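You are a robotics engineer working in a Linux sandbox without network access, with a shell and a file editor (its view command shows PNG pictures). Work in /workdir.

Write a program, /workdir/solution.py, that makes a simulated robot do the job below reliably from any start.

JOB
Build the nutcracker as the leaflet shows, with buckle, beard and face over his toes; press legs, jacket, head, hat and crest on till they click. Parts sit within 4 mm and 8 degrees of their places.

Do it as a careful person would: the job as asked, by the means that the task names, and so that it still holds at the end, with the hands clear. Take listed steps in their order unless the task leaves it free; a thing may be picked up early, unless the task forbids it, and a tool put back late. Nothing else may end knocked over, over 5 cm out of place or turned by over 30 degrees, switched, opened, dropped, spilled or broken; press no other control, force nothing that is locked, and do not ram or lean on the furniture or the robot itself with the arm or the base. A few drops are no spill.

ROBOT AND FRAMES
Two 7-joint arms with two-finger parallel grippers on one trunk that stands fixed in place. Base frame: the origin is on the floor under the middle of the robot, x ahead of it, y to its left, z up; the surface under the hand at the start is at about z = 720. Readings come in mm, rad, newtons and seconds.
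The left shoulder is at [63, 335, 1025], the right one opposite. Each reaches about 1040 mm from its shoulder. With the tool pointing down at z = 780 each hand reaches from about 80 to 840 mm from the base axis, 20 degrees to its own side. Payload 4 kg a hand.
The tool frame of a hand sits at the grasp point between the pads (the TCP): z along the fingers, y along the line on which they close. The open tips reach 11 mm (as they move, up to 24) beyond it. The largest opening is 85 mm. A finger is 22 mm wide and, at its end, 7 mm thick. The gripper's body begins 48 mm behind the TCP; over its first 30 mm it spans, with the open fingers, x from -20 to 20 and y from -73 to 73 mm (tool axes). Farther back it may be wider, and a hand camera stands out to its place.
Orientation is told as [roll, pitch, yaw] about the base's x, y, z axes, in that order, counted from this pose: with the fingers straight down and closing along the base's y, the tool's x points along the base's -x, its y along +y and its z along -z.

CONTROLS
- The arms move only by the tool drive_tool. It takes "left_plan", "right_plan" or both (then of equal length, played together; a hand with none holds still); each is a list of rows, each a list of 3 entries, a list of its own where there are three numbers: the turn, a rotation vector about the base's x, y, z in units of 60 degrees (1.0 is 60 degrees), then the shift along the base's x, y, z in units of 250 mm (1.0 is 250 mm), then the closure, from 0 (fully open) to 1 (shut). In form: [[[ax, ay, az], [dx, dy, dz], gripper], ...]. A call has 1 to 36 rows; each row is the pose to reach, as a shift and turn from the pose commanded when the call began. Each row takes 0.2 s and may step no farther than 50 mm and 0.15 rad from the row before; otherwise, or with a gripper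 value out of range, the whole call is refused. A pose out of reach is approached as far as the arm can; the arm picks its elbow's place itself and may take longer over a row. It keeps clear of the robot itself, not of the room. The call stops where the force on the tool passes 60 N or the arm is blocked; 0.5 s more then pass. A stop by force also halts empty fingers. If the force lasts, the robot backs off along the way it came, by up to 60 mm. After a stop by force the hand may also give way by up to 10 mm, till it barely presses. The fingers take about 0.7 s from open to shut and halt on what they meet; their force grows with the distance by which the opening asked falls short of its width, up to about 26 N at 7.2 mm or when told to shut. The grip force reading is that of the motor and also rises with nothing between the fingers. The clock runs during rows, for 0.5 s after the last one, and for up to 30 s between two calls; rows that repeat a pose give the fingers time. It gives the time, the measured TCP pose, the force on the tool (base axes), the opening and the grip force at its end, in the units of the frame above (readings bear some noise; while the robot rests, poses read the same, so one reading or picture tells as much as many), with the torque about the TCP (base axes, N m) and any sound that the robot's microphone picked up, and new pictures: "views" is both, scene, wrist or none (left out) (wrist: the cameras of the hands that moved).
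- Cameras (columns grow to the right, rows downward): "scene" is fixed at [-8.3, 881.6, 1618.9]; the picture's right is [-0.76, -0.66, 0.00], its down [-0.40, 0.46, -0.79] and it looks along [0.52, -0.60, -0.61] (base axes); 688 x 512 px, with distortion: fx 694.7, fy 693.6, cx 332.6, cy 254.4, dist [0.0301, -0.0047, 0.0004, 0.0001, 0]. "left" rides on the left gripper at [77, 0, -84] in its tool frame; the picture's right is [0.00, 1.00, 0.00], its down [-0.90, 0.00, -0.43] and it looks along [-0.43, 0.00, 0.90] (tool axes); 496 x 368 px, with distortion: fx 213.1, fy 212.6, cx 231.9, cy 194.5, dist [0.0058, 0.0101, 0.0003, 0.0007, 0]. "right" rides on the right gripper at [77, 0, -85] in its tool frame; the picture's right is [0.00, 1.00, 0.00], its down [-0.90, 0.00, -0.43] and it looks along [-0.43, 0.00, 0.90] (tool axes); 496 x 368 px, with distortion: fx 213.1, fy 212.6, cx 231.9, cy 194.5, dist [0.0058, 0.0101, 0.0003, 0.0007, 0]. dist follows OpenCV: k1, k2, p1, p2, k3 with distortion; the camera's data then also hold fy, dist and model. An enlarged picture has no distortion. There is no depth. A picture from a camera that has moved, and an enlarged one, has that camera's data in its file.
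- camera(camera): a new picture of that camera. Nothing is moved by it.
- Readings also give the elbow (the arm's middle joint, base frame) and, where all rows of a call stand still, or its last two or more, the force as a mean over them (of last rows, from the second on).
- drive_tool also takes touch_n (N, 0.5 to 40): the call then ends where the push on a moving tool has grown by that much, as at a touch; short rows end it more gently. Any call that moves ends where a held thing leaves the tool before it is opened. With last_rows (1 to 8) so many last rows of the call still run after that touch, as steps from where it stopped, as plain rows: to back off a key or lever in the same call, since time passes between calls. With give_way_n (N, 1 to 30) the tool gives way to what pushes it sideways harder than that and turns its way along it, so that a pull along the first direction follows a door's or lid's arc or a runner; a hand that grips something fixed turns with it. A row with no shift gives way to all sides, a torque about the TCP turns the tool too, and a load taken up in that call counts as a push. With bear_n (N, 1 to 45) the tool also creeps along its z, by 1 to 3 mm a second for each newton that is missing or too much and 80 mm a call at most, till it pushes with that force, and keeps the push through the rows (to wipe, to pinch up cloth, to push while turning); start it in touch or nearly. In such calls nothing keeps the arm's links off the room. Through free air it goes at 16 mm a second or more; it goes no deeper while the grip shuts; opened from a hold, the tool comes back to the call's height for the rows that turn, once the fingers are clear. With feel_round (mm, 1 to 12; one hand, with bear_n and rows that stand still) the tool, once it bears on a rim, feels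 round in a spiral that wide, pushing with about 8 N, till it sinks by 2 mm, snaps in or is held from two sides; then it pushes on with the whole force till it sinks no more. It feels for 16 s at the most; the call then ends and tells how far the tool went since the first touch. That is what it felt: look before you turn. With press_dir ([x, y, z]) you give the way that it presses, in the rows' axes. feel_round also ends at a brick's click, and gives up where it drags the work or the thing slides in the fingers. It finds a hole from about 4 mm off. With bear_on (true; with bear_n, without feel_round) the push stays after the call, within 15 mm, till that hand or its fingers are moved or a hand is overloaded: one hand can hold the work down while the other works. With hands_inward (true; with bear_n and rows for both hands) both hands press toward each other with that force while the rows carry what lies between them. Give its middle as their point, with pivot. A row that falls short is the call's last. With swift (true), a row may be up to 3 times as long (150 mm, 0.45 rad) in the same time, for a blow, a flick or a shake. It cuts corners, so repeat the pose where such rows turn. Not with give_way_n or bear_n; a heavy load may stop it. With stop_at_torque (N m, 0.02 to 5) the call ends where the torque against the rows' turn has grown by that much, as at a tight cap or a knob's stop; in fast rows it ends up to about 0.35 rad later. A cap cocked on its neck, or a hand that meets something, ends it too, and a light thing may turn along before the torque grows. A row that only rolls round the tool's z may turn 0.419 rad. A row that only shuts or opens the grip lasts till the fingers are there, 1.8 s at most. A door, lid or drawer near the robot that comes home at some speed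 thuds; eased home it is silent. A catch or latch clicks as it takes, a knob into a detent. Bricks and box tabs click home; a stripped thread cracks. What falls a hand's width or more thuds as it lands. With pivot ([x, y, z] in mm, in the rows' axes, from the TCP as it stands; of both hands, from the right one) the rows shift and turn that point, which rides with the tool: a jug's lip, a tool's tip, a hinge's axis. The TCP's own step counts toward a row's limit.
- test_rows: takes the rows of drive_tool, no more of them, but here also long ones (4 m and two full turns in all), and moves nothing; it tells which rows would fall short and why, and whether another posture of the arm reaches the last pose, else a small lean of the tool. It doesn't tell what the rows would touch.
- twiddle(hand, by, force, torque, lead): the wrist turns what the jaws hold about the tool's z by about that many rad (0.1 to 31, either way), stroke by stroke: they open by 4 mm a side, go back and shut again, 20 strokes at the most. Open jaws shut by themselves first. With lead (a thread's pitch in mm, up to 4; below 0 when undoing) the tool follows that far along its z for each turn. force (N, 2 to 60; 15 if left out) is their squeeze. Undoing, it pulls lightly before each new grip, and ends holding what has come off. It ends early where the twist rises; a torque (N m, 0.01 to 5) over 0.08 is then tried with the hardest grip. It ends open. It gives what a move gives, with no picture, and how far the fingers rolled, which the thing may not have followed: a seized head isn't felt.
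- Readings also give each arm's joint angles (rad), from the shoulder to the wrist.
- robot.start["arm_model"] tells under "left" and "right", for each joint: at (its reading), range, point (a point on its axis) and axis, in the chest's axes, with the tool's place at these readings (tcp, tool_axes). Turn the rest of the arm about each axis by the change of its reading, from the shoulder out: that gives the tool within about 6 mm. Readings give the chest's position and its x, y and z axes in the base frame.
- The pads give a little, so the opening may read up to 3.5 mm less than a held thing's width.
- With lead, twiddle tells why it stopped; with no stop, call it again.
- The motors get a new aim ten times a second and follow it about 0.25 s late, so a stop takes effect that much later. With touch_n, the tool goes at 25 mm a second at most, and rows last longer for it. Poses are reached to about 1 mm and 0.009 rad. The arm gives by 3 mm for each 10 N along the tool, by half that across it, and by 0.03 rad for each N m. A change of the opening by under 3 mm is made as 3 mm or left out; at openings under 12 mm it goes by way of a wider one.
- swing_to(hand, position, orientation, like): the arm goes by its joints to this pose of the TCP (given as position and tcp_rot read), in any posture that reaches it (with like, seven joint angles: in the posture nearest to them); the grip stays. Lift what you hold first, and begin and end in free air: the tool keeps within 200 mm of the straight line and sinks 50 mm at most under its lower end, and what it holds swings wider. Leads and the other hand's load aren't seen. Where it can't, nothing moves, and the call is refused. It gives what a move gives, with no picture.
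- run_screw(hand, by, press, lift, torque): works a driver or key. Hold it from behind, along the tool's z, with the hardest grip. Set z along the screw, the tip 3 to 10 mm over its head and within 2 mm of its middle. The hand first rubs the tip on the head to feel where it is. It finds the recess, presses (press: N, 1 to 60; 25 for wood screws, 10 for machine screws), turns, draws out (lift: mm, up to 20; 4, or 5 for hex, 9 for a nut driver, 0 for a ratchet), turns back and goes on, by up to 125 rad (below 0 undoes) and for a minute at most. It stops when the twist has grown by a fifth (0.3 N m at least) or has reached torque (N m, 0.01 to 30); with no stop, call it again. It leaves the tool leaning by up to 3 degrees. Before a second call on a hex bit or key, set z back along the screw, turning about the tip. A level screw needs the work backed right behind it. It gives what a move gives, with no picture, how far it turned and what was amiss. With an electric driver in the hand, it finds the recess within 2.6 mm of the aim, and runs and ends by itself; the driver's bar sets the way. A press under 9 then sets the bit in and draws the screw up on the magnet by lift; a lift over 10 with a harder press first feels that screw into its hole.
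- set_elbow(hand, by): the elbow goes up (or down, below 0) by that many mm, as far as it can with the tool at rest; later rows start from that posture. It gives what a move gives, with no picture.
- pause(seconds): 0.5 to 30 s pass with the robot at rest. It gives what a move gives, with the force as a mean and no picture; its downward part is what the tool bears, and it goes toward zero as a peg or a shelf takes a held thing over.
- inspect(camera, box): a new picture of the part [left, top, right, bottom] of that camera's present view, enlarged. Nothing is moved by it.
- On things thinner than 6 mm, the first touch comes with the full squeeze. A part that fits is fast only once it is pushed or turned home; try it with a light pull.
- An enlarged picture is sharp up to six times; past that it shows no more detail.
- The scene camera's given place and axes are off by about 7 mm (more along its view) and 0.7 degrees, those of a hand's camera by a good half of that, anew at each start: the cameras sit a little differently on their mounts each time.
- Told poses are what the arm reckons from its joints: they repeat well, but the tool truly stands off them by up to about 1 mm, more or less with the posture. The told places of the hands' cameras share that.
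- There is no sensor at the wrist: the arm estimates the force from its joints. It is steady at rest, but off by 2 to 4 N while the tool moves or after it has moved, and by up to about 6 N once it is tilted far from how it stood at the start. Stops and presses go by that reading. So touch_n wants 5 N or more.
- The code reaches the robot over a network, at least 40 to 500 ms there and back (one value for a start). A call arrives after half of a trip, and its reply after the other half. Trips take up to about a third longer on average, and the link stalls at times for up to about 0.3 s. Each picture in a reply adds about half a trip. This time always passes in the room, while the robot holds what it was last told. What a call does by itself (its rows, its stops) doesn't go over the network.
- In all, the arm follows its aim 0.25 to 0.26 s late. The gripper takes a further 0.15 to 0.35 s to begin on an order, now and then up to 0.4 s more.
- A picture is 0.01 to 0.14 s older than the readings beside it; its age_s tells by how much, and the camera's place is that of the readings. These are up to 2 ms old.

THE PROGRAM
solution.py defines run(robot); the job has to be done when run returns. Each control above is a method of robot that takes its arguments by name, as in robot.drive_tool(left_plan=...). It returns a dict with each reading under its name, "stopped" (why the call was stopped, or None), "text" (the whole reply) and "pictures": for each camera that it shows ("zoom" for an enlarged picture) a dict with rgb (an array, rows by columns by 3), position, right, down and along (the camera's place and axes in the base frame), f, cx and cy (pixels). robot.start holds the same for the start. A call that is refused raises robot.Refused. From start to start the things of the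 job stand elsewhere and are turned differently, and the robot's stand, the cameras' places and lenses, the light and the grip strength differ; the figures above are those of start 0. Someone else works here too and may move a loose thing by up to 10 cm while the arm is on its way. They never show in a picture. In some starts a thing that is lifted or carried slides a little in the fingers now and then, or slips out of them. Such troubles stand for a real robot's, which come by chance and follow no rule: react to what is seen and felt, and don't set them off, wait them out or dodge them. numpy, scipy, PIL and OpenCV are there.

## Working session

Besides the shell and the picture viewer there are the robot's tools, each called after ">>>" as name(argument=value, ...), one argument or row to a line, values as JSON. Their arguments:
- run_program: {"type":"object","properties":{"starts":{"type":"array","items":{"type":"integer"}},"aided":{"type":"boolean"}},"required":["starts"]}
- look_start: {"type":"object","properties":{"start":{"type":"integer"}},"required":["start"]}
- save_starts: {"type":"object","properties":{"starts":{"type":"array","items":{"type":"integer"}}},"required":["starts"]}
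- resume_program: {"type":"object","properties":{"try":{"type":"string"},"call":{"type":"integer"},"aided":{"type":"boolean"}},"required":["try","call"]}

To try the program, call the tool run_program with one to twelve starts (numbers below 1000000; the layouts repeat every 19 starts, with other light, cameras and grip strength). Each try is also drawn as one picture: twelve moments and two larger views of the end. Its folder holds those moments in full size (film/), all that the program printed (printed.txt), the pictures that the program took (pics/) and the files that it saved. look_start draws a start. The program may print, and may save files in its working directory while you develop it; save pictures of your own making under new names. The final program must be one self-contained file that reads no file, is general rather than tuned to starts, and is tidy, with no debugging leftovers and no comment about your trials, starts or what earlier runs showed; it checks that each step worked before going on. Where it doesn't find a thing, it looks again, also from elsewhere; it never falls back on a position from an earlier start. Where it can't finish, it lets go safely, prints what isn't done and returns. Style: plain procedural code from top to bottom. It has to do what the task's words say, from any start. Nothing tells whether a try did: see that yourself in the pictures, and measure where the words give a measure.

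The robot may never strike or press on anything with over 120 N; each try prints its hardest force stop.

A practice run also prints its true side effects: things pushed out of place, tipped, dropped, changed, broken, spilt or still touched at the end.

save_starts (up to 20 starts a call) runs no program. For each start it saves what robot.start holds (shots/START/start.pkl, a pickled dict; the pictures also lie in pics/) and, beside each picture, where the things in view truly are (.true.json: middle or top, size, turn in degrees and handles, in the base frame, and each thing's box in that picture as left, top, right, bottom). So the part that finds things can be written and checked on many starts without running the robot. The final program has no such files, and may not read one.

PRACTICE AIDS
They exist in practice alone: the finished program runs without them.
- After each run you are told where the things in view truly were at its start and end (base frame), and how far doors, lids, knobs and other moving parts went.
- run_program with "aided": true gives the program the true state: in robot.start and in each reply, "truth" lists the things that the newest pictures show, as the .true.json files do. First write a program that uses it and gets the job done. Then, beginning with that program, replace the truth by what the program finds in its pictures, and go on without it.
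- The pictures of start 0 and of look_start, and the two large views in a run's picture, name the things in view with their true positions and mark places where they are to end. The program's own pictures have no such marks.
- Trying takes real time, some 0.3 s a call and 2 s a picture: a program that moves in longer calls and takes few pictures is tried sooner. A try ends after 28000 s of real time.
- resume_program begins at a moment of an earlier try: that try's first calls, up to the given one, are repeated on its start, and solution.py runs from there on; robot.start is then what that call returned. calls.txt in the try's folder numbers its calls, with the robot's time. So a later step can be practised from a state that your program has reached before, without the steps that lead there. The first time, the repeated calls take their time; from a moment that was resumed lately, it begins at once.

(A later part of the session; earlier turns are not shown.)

View /tmp/sheet6.png

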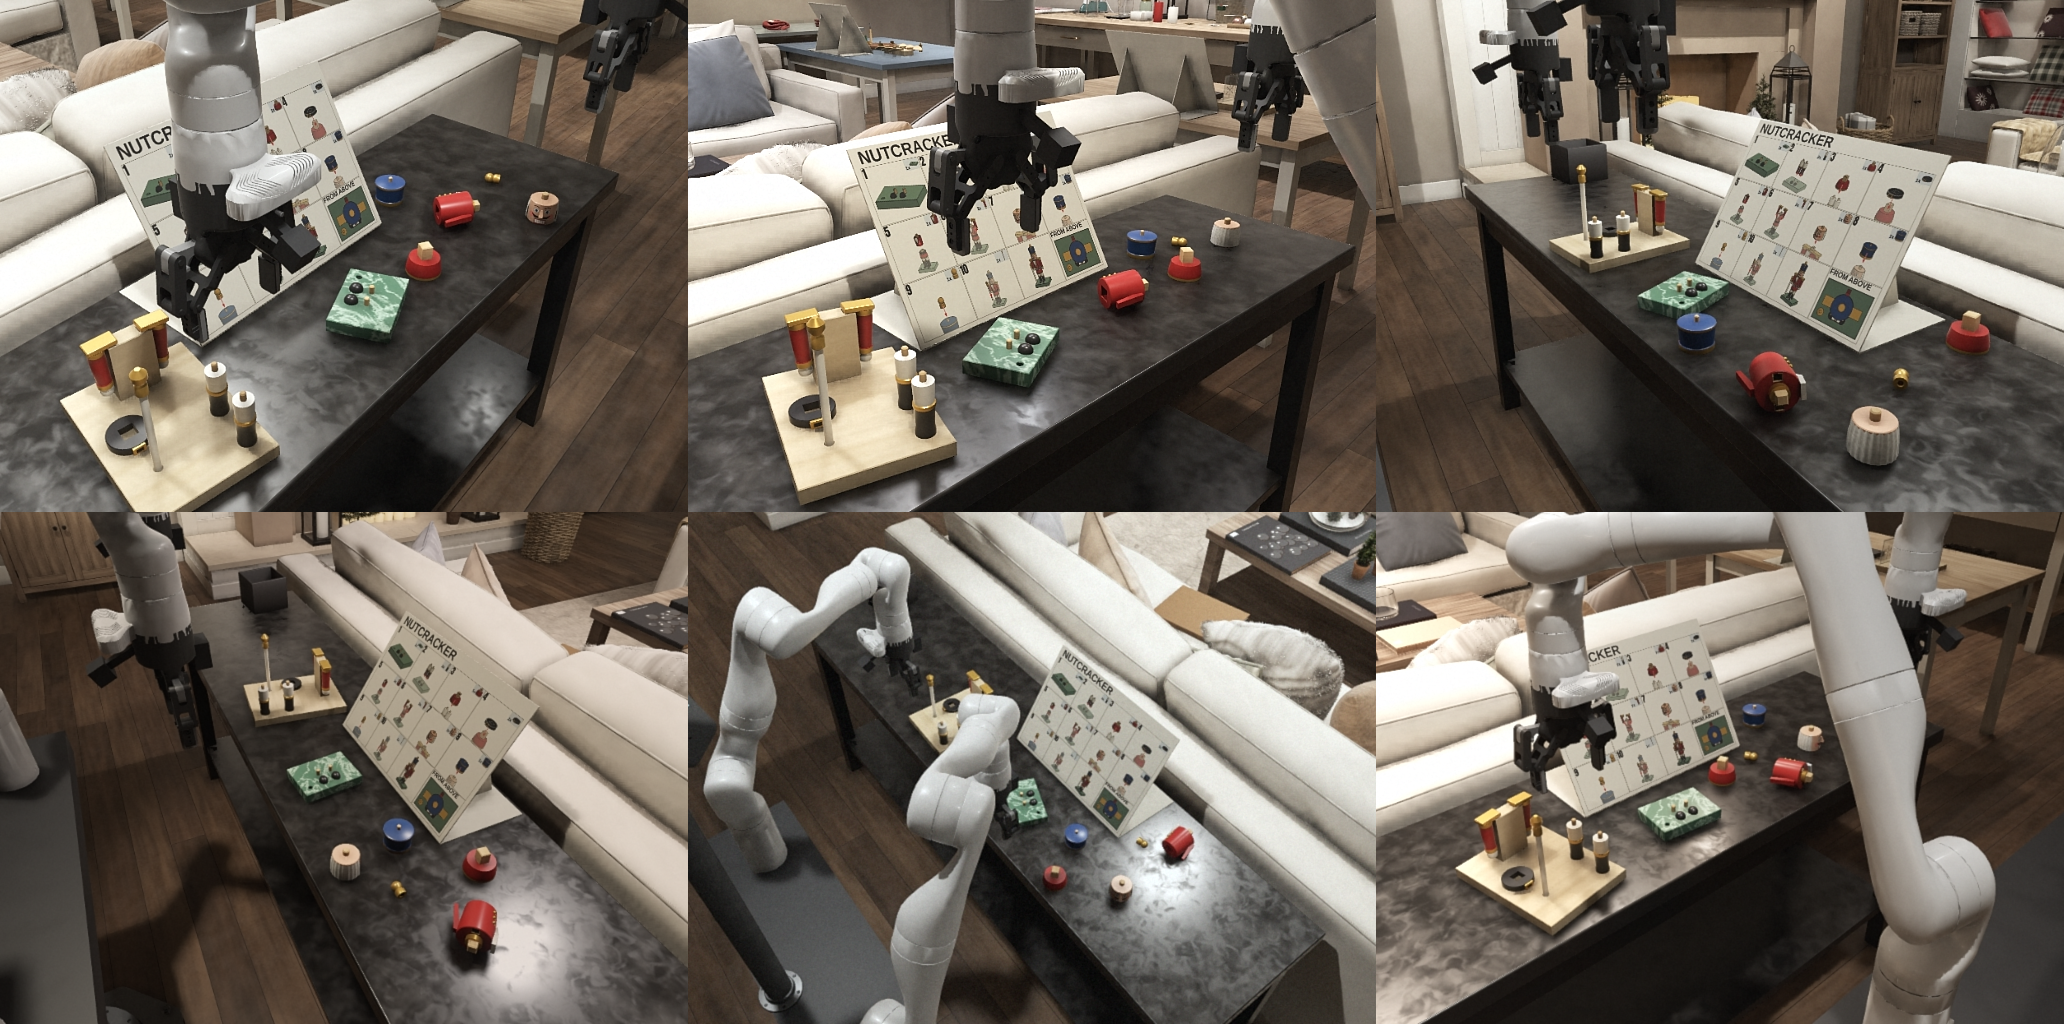

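```bash
mkdir -p /workdir/dev; cd /workdir; cat > dev/base.py <<'EOF'
import numpy as np, cv2, pickle
from scipy.spatial.transform import Rotation as Rot
R0 = np.diag([-1.0, 1.0, -1.0])
S = {}
def rpy_to_R(rpy): return Rot.from_euler('xyz', rpy).as_matrix() @ R0
def R_to_rpy(R): return Rot.from_matrix(R @ R0.T).as_euler('xyz')
def rz(a): return Rot.from_euler('z', a, degrees=True).as_matrix()
def ry(a): return Rot.from_euler('y', a, degrees=True).as_matrix()
def rx(a): return Rot.from_euler('x', a, degrees=True).as_matrix()
def init(robot):
    S['robot'] = robot; S['last'] = robot.start; S['grip'] = {'left': 0.0, 'right': 0.0}
def pose(h):
    r = S['last']; return np.array(r[h + '_position'], float), rpy_to_R(r[h + '_tcp_rot'])
def move(h, p, R=None, grip=None, step=40, ang=0.12, **kw):
    p0, Ra = pose(h)
    if R is None: R = Ra
    if grip is not None: S['grip'][h] = grip
    d = np.array(p, float) - p0; w = Rot.from_matrix(R @ Ra.T).as_rotvec()
    n = int(max(1, np.ceil(np.linalg.norm(d) / step), np.ceil(np.linalg.norm(w) / ang)))
    rows = [[list(w * k / n / np.radians(60)), list(d * k / n / 250), S['grip'][h]] for k in range(1, n + 1)]
    r = S['robot'].drive_tool(**{h + '_plan': rows}, **kw); S['last'] = r
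    if r['stopped']: print('stopped', r['stopped'])
    return r
def project(c, P):
    d = np.asarray(P, float) - c['position']
    z = d @ c['along']
    return np.stack([c['cx'] + c['f'] * (d @ c['right']) / z, c['cy'] + c.get('fy', c['f']) * (d @ c['down']) / z], -1)
def cam_pose(target, dist, az, el):
    """tool pose whose camera looks at target from azimuth az (direction of view) and elevation el"""
    R = rz(az) @ ry(-(90 - el - 25.5)) @ R0
    along = R @ np.array([-0.43, 0, 0.90]); along /= np.linalg.norm(along)
    return np.array(target) - along * dist - R @ np.array([77, 0, -84.5]), R
def zoom(h, P, k=6, name=None):
    c = S['robot'].camera(camera=h)['pictures'][h] if False else None
    p, R = pose(h)
    c = dict(position=p + R @ np.array([77, 0, -84.5]), right=R @ np.array([0, 1., 0]), down=R @ np.array([-0.902, 0, -0.431]), along=R @ np.array([-0.431, 0, 0.902]),
             f=S['robot'].start['pictures'][h]['f'], cx=S['robot'].start['pictures'][h]['cx'], cy=S['robot'].start['pictures'][h]['cy'])
    u, v = project(c, P); w, hh = 496 / k / 2, 368 / k / 2
    u = np.clip(u, w, 496 - w); v = np.clip(v, hh, 368 - hh)
    r = S['robot'].inspect(camera=h, box=[int(u - w), int(v - hh), int(u + w), int(v + hh)])
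    z = r['pictures']['zoom']
    if name:
        cv2.imwrite(name + '.png', z['rgb'][..., ::-1]); pickle.dump((z, r.get('truth')), open(name + '.pkl', 'wb'))
    return z
EOF
cat dev/base.py > solution.py; cat >> solution.py <<'EOF'
def run(robot):
    init(robot)
    print(robot.start['truth'])
    L = np.array([860, -41, 853.])
    p, R = cam_pose([850, -41, 853], 330, 0, 35)
    r = move('right', p, R, views='wrist')
    print(r['text']); print(r.keys())
    for i, z in enumerate([935, 850, 765]):
        for j, y in enumerate([115, 10, -95, -200]):
            x = 850 + (z - 853) * 0.55
            zz = zoom('right', [x, y, z], 5, f'leaf{i}{j}')
    print({k: v for k, v in zz.items() if k != 'rgb'}, zz['rgb'].shape)
EOF
```

```text
(no output)
```

>>> run_program(
  starts=[0],
  aided=true,
)

```text
start 0: the program ran to its end; ended at 5 s after 13 calls; force stops 0; side effects: none; picture: runs/002_start0/film.png
truly, at the start (base frame, mm): nutcracker plinth middle [642.0, 133.0, 738.0], turned 151.0 degrees; coat skirt middle [625.0, -17.0, 746.0], turned 1.0 degrees; buckled belt middle [693.0, 403.0, 746.0], turned -97.0 degrees; sleeved arm middle [754.0, 318.0, 795.0], turned -97.0 degrees; sleeved arm middle [762.0, 381.0, 795.0], turned 83.0 degrees; parade staff middle [634.0, 405.0, 810.0], turned -97.0 degrees; booted leg middle [592.0, 309.0, 780.0], turned -97.0 degrees; booted leg middle [652.0, 302.0, 780.0], turned -97.0 degrees; braided jacket middle [641.0, -351.0, 747.0], turned 136.0 degrees; painted head middle [761.0, -334.0, 746.0], turned -55.0 degrees; tall hat middle [676.0, -111.0, 744.0], turned 117.0 degrees; hat crest middle [584.0, -220.0, 729.0], turned -123.0 degrees; nutcracker parts board middle [684.0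, 359.0, 775.0], turned -97.0 degrees; nutcracker leaflet middle [860.0, -41.0, 853.0], turned -91.0 degrees
truly, at the end (base frame, mm): nutcracker plinth middle [642.0, 133.0, 738.0], turned 151.0 degrees; coat skirt middle [625.0, -17.0, 746.0], turned 1.0 degrees; buckled belt middle [693.0, 403.0, 746.0], turned -97.0 degrees; sleeved arm middle [754.0, 318.0, 795.0], turned -97.0 degrees; sleeved arm middle [762.0, 381.0, 795.0], turned 83.0 degrees; parade staff middle [634.0, 405.0, 810.0], turned -97.0 degrees; booted leg middle [592.0, 309.0, 780.0], turned -97.0 degrees; booted leg middle [652.0, 302.0, 780.0], turned -97.0 degrees; braided jacket middle [641.0, -351.0, 747.0], turned 136.0 degrees; painted head middle [761.0, -334.0, 746.0], turned -55.0 degrees; tall hat middle [676.0, -111.0, 744.0], turned 117.0 degrees; hat crest middle [584.0, -220.0, 729.0], turned -123.0 degrees; nutcracker leaflet middle [860.0, -41.0, 853.0], turned -91.0 degrees; nutcracker parts board middle [684.0, 359.0, 775.0], turned -97.0 degrees
6.0, 79.0], 'yaw': -97.0, 'tilt': 0, 'foot_top_z': [741.0, 820.0]}, {'name': 'booted leg', 'centre': [652.0, 302.0, 780.0], 'size': [26.0, 26.0, 79.0], 'yaw': -97.0, 'tilt': 0, 'foot_top_z': [741.0, 820.0]}, {'name': 'braided jacket', 'centre': [641.0, -351.0, 747.0], 'size': [56.0, 75.0, 77.0], 'yaw': 136.0, 'tilt': 86, 'foot_top_z': [714.0, 780.0]}, {'name': 'painted head', 'centre': [761.0, -334.0, 746.0], 'size': [48.0, 55.0, 53.0], 'yaw': -55.0, 'tilt': 0, 'foot_top_z': [720.0, 773.0]}, {'name': 'tall hat', 'centre': [676.0, -111.0, 744.0], 'size': [56.0, 56.0, 49.0], 'yaw': 117.0, 'tilt': 0, 'foot_top_z': [720.0, 769.0]}, {'name': 'hat crest', 'centre': [584.0, -220.0, 729.0], 'size': [19.0, 19.0, 28.0], 'yaw': -123.0, 'tilt':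 88, 'foot_top_z': [719.0, 739.0]}, {'name': 'nutcracker parts board', 'centre': [684.0, 359.0, 775.0], 'size': [170.0, 230.0, 110.0], 'yaw': -97.0, 'tilt': 0, 'foot_top_z': [720.0, 830.0]}, {'name': 'nutcracker leaflet', 'centre': [860.0, -41.0, 853.0], 'size': [420.0, 193.0, 265.0], 'yaw': -91.0, 'tilt': 0, 'foot_top_z': [720.0, 985.0]}]
time: 1.8
left_position: [533.5, 395.9, 981.1]
left_tcp_rot: [0.0, -0.002, 0.0]
left_force: [0.0, 0.3, 0.0]
left_moment: [-0.05, 0.01, -0.01]
left_finger_gap: 85.3
left_grip_force: 0.1
left_joint angles: [0.517, 0.644, 1.138, 1.51, -0.59, 1.365, -2.475]
left_elbow: [288.0, 210.9, 1358.0]
right_position: [687.6, -40.6, 1006.6]
right_tcp_rot: [0.0, -0.51, 0.005]
right_force: [-1.4, -1.9, -0.6]
right_moment: [0.14, -0.12, 0.31]
right_finger_gap: 85.3
right_grip_force: 0.0
right_joint angles: [0.354, 0.681, -0.368, 1.18, 0.632, 0.955, 2.271]
right_elbow: [309.1, -244.0, 1353.0]
right joints allow a turn about the tool's z of: [6.283, -0.873]
chest position: [-0.1, -0.0, 1024.7]
chest axes: [[1.0, 0.0, 0.0], [0.0, 1.0, 0.0], [0.0, 0.0, 1.0]]
dict_keys(['stopped', 'text', 'time', 'left_position', 'left_tcp_rot', 'left_force', 'left_moment', 'left_finger_gap', 'left_grip_force', 'left_joint angles', 'left_elbow', 'right_position', 'right_tcp_rot', 'right_force', 'right_moment', 'right_finger_gap', 'right_grip_force', 'right_joint angles', 'right_elbow', "right joints allow a turn about the tool's z of", 'chest position', 'chest axes', 'truth', 'pictures'])
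{'position': array([ 579.7,  -41.7, 1043.2]), 'right': array([-4.3e-03,  1.0e+00, -2.0e-04]), 'down': array([0.5769, 0.0027, 0.8169]), 'along': array([ 0.8168,  0.0036, -0.5769]), 'f': 1061.6, 'cx': 746.5, 'cy': 495.8, 'age_s': 0.04} (369, 496, 3)
```

```bash
cd /workdir; ls runs/002_start0 runs/002_start0/*/ | head -80; cat runs/002_start0/calls.txt | head; python3 -c "
from PIL import Image
W=Image.new('RGB',(496*4,369*3))
for i in range(3):
  for j in range(4):
    W.paste(Image.open(f'runs/002_start0/leaf{i}{j}.png'),(j*496,i*369))
W.save('/tmp/leaf.png')
"
```

```text
runs/002_start0:
calls.txt
film
film.png
leaf00.pkl
leaf00.png
leaf01.pkl
leaf01.png
leaf02.pkl
leaf02.png
leaf03.pkl
leaf03.png
leaf10.pkl
leaf10.png
leaf11.pkl
leaf11.png
leaf12.pkl
leaf12.png
leaf13.pkl
leaf13.png
leaf20.pkl
leaf20.png
leaf21.pkl
leaf21.png
leaf22.pkl
leaf22.png
leaf23.pkl
leaf23.png
pics
printed.txt
solution.py

runs/002_start0/film/:
00_0s.png
01_0s.png
02_0s.png
03_0s.png
04_0s.png
05_0s.png
06_5s.png
07_5s.png
08_5s.png
09_5s.png
10_5s.png
11_5s.png

runs/002_start0/pics/:
000_left.json
000_left.png
000_right.json
000_right.png
000_scene.json
000_scene.png
001_right.json
001_right.png
002_zoom.json
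002_zoom.png
003_zoom.json
003_zoom.png
004_zoom.json
004_zoom.png
005_zoom.json
005_zoom.png
006_zoom.json
006_zoom.png
007_zoom.json
007_zoom.png
008_zoom.json
008_zoom.png
009_zoom.json
009_zoom.png
010_zoom.json
010_zoom.png
011_zoom.json
011_zoom.png
012_zoom.json
012_zoom.png
013_zoom.json
013_zoom.png
1 1.8 s drive_tool
2 2.0 s inspect
3 2.2 s inspect
4 2.5 s inspect
5 2.8 s inspect
6 3.0 s inspect
7 3.2 s inspect
8 3.5 s inspect
9 3.8 s inspect
10 4.0 s inspect
```

View /tmp/leaf.png

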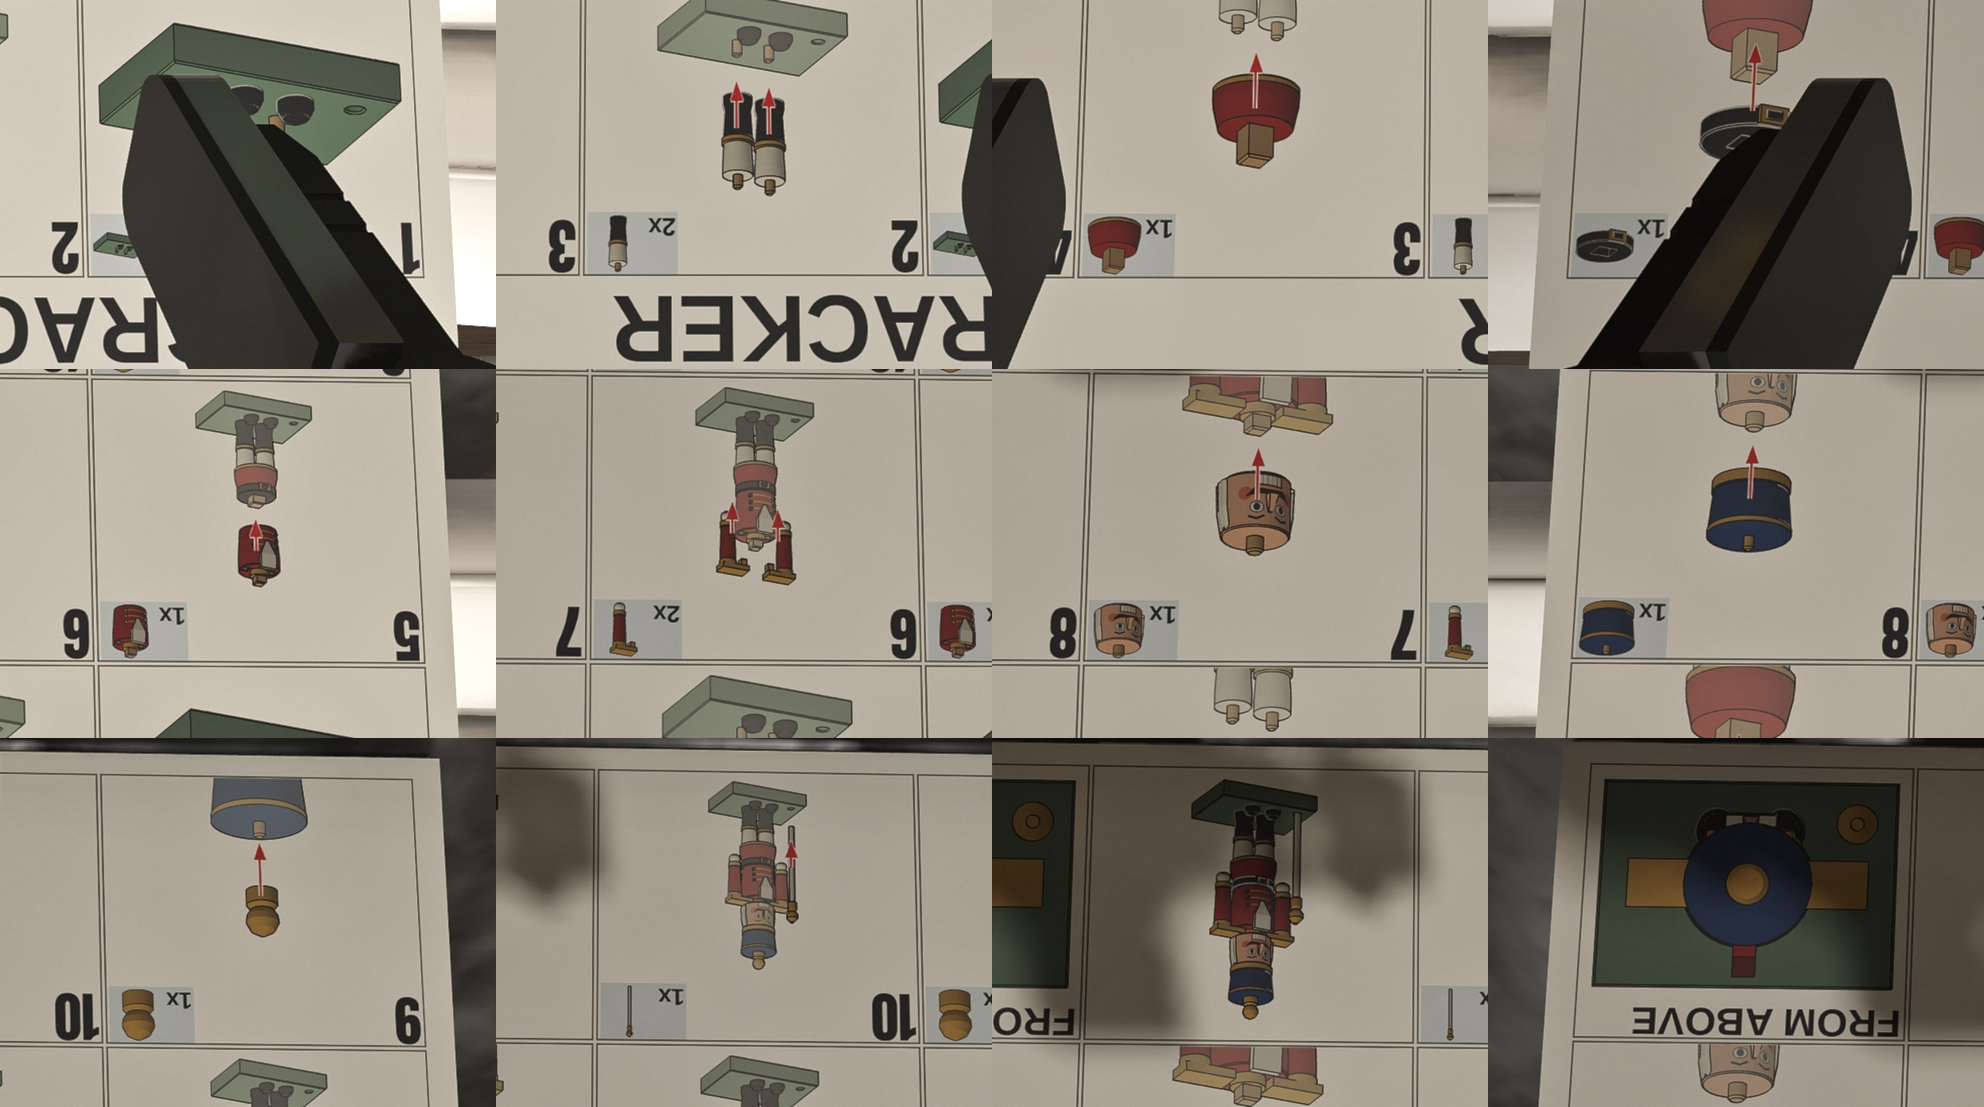

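```bash
cd /workdir; cat dev/base.py > solution.py; cat >> solution.py <<'EOF'
def find(name):
    return [np.array(t['centre']) for t in S['robot'].start['truth'] if t['name'] == name]
def run(robot):
    init(robot)
    # close views of leaflet
    for name, (y, z) in dict(s6=(10, 850), s11=(-95, 765), s5=(115, 850), s12=(-200, 765), s1=(115, 935), s4=(-200, 935)).items():
        P = [850 + (z - 853) * 0.55, y, z]
        p, R = cam_pose(P, 200, 0, 50)
        move('right', p, R)
        zoom('right', P, 3, 'leaf_' + name)
    move('right', [520, -200, 1000], R0)
    for nm, key in [('coat skirt', 'skirt'), ('tall hat', 'hat'), ('hat crest', 'crest'), ('braided jacket', 'jacket'), ('painted head', 'head'), ('nutcracker plinth', 'plinth')]:
        P = find(nm)[0]
        for k, (az, el) in enumerate([(0, 89), (0, 45), (70, 45)]):
            if key == 'plinth' and k == 0: move('left', [500, 500, 1050], R0)
            if key in ('plinth',) and k == 0: az = -0
            p, R = cam_pose(P, 210, az, el if k else 70)
            move('right', p + [0, 0, 0], R)
            zoom('right', P, 3 if key == 'plinth' else 5.5, f'{key}{k}')
        move('right', [560, P[1], 950], R0)
    move('right', [520, -200, 1000], R0)
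    B = find('nutcracker parts board')[0]
    for k, (az, el) in enumerate([(0, 70), (0, 40), (-70, 40)]):
        p, R = cam_pose(B, 300, az, el)
        move('left', p, R)
        zoom('left', B, 2, f'board{k}')
        for nm, key in [('booted leg', 'leg'), ('sleeved arm', 'arm'), ('buckled belt', 'belt'), ('parade staff', 'staff')]:
            for i, P in enumerate(find(nm)):
                zoom('left', P, 2.5 if key == 'staff' else 5.5, f'{key}{i}_{k}')
EOF
```

```text
(no output)
```

>>> run_program(
  starts=[0],
  aided=true,
)

```text
start 0: the program ran to its end; ended at 98 s after 81 calls; force stops 0; side effects: none; picture: runs/003_start0/film.png
truly, at the start (base frame, mm): nutcracker plinth middle [642.0, 133.0, 738.0], turned 151.0 degrees; coat skirt middle [625.0, -17.0, 746.0], turned 1.0 degrees; buckled belt middle [693.0, 403.0, 746.0], turned -97.0 degrees; sleeved arm middle [754.0, 318.0, 795.0], turned -97.0 degrees; sleeved arm middle [762.0, 381.0, 795.0], turned 83.0 degrees; parade staff middle [634.0, 405.0, 810.0], turned -97.0 degrees; booted leg middle [592.0, 309.0, 780.0], turned -97.0 degrees; booted leg middle [652.0, 302.0, 780.0], turned -97.0 degrees; braided jacket middle [641.0, -351.0, 747.0], turned 136.0 degrees; painted head middle [761.0, -334.0, 746.0], turned -55.0 degrees; tall hat middle [676.0, -111.0, 744.0], turned 117.0 degrees; hat crest middle [584.0, -220.0, 729.0], turned -123.0 degrees; nutcracker parts board middle [684.0, 359.0, 775.0], turned -97.0 degrees; nutcracker leaflet middle [860.0, -41.0, 853.0], turned -91.0 degrees
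truly, at the end (base frame, mm): nutcracker plinth middle [642.0, 133.0, 738.0], turned 151.0 degrees; coat skirt middle [625.0, -17.0, 746.0], turned 1.0 degrees; buckled belt middle [693.0, 403.0, 746.0], turned -97.0 degrees; sleeved arm middle [754.0, 318.0, 795.0], turned -97.0 degrees; sleeved arm middle [762.0, 381.0, 795.0], turned 83.0 degrees; parade staff middle [634.0, 405.0, 810.0], turned -97.0 degrees; booted leg middle [592.0, 309.0, 780.0], turned -97.0 degrees; booted leg middle [652.0, 302.0, 780.0], turned -97.0 degrees; braided jacket middle [641.0, -351.0, 747.0], turned 136.0 degrees; painted head middle [761.0, -334.0, 746.0], turned -55.0 degrees; tall hat middle [676.0, -111.0, 744.0], turned 117.0 degrees; hat crest middle [584.0, -220.0, 729.0], turned -123.0 degrees; nutcracker parts board middle [684.0, 359.0, 775.0], turned -97.0 degrees; nutcracker leaflet middle [860.0, -41.0, 853.0], turned -91.0 degrees
```

```bash
cd /workdir; cat > dev/sheet.py <<'EOF'
import sys
from PIL import Image, ImageDraw
import os
# usage: sheet.py out cols rot scale files...
out, cols, rot, sc = sys.argv[1], int(sys.argv[2]), int(sys.argv[3]), float(sys.argv[4])
fs = sys.argv[5:]
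ims = [Image.open(f).convert('RGB').rotate(rot) for f in fs]
w = int(max(i.width for i in ims) * sc); h = int(max(i.height for i in ims) * sc)
W = Image.new('RGB', (w * cols, h * ((len(ims) + cols - 1) // cols)))
for k, (im, f) in enumerate(zip(ims, fs)):
    im = im.resize((int(im.width * sc), int(im.height * sc)), Image.LANCZOS)
    ImageDraw.Draw(im).text((3, 3), '/'.join(f.split('/')[-2:]), fill=(0, 255, 0))
    W.paste(im, ((k % cols) * w, (k // cols) * h))
W.save(out)
EOF
cd runs/003_start0; python3 ../../dev/sheet.py /tmp/a.png 3 180 1 leaf_s*.png;  python3 ../../dev/sheet.py /tmp/b.png 3 180 1 skirt?.png jacket?.png head?.png; python3 ../../dev/sheet.py /tmp/c.png 3 180 1 hat?.png crest?.png plinth?.png; python3 ../../dev/sheet.py /tmp/d.png 3 180 1 board?.png arm0_?.png arm1_?.png;  python3 ../../dev/sheet.py /tmp/e.png 3 180 1 leg0_?.png belt0_?.png staff0_?.png
```

```text
(no output)
```

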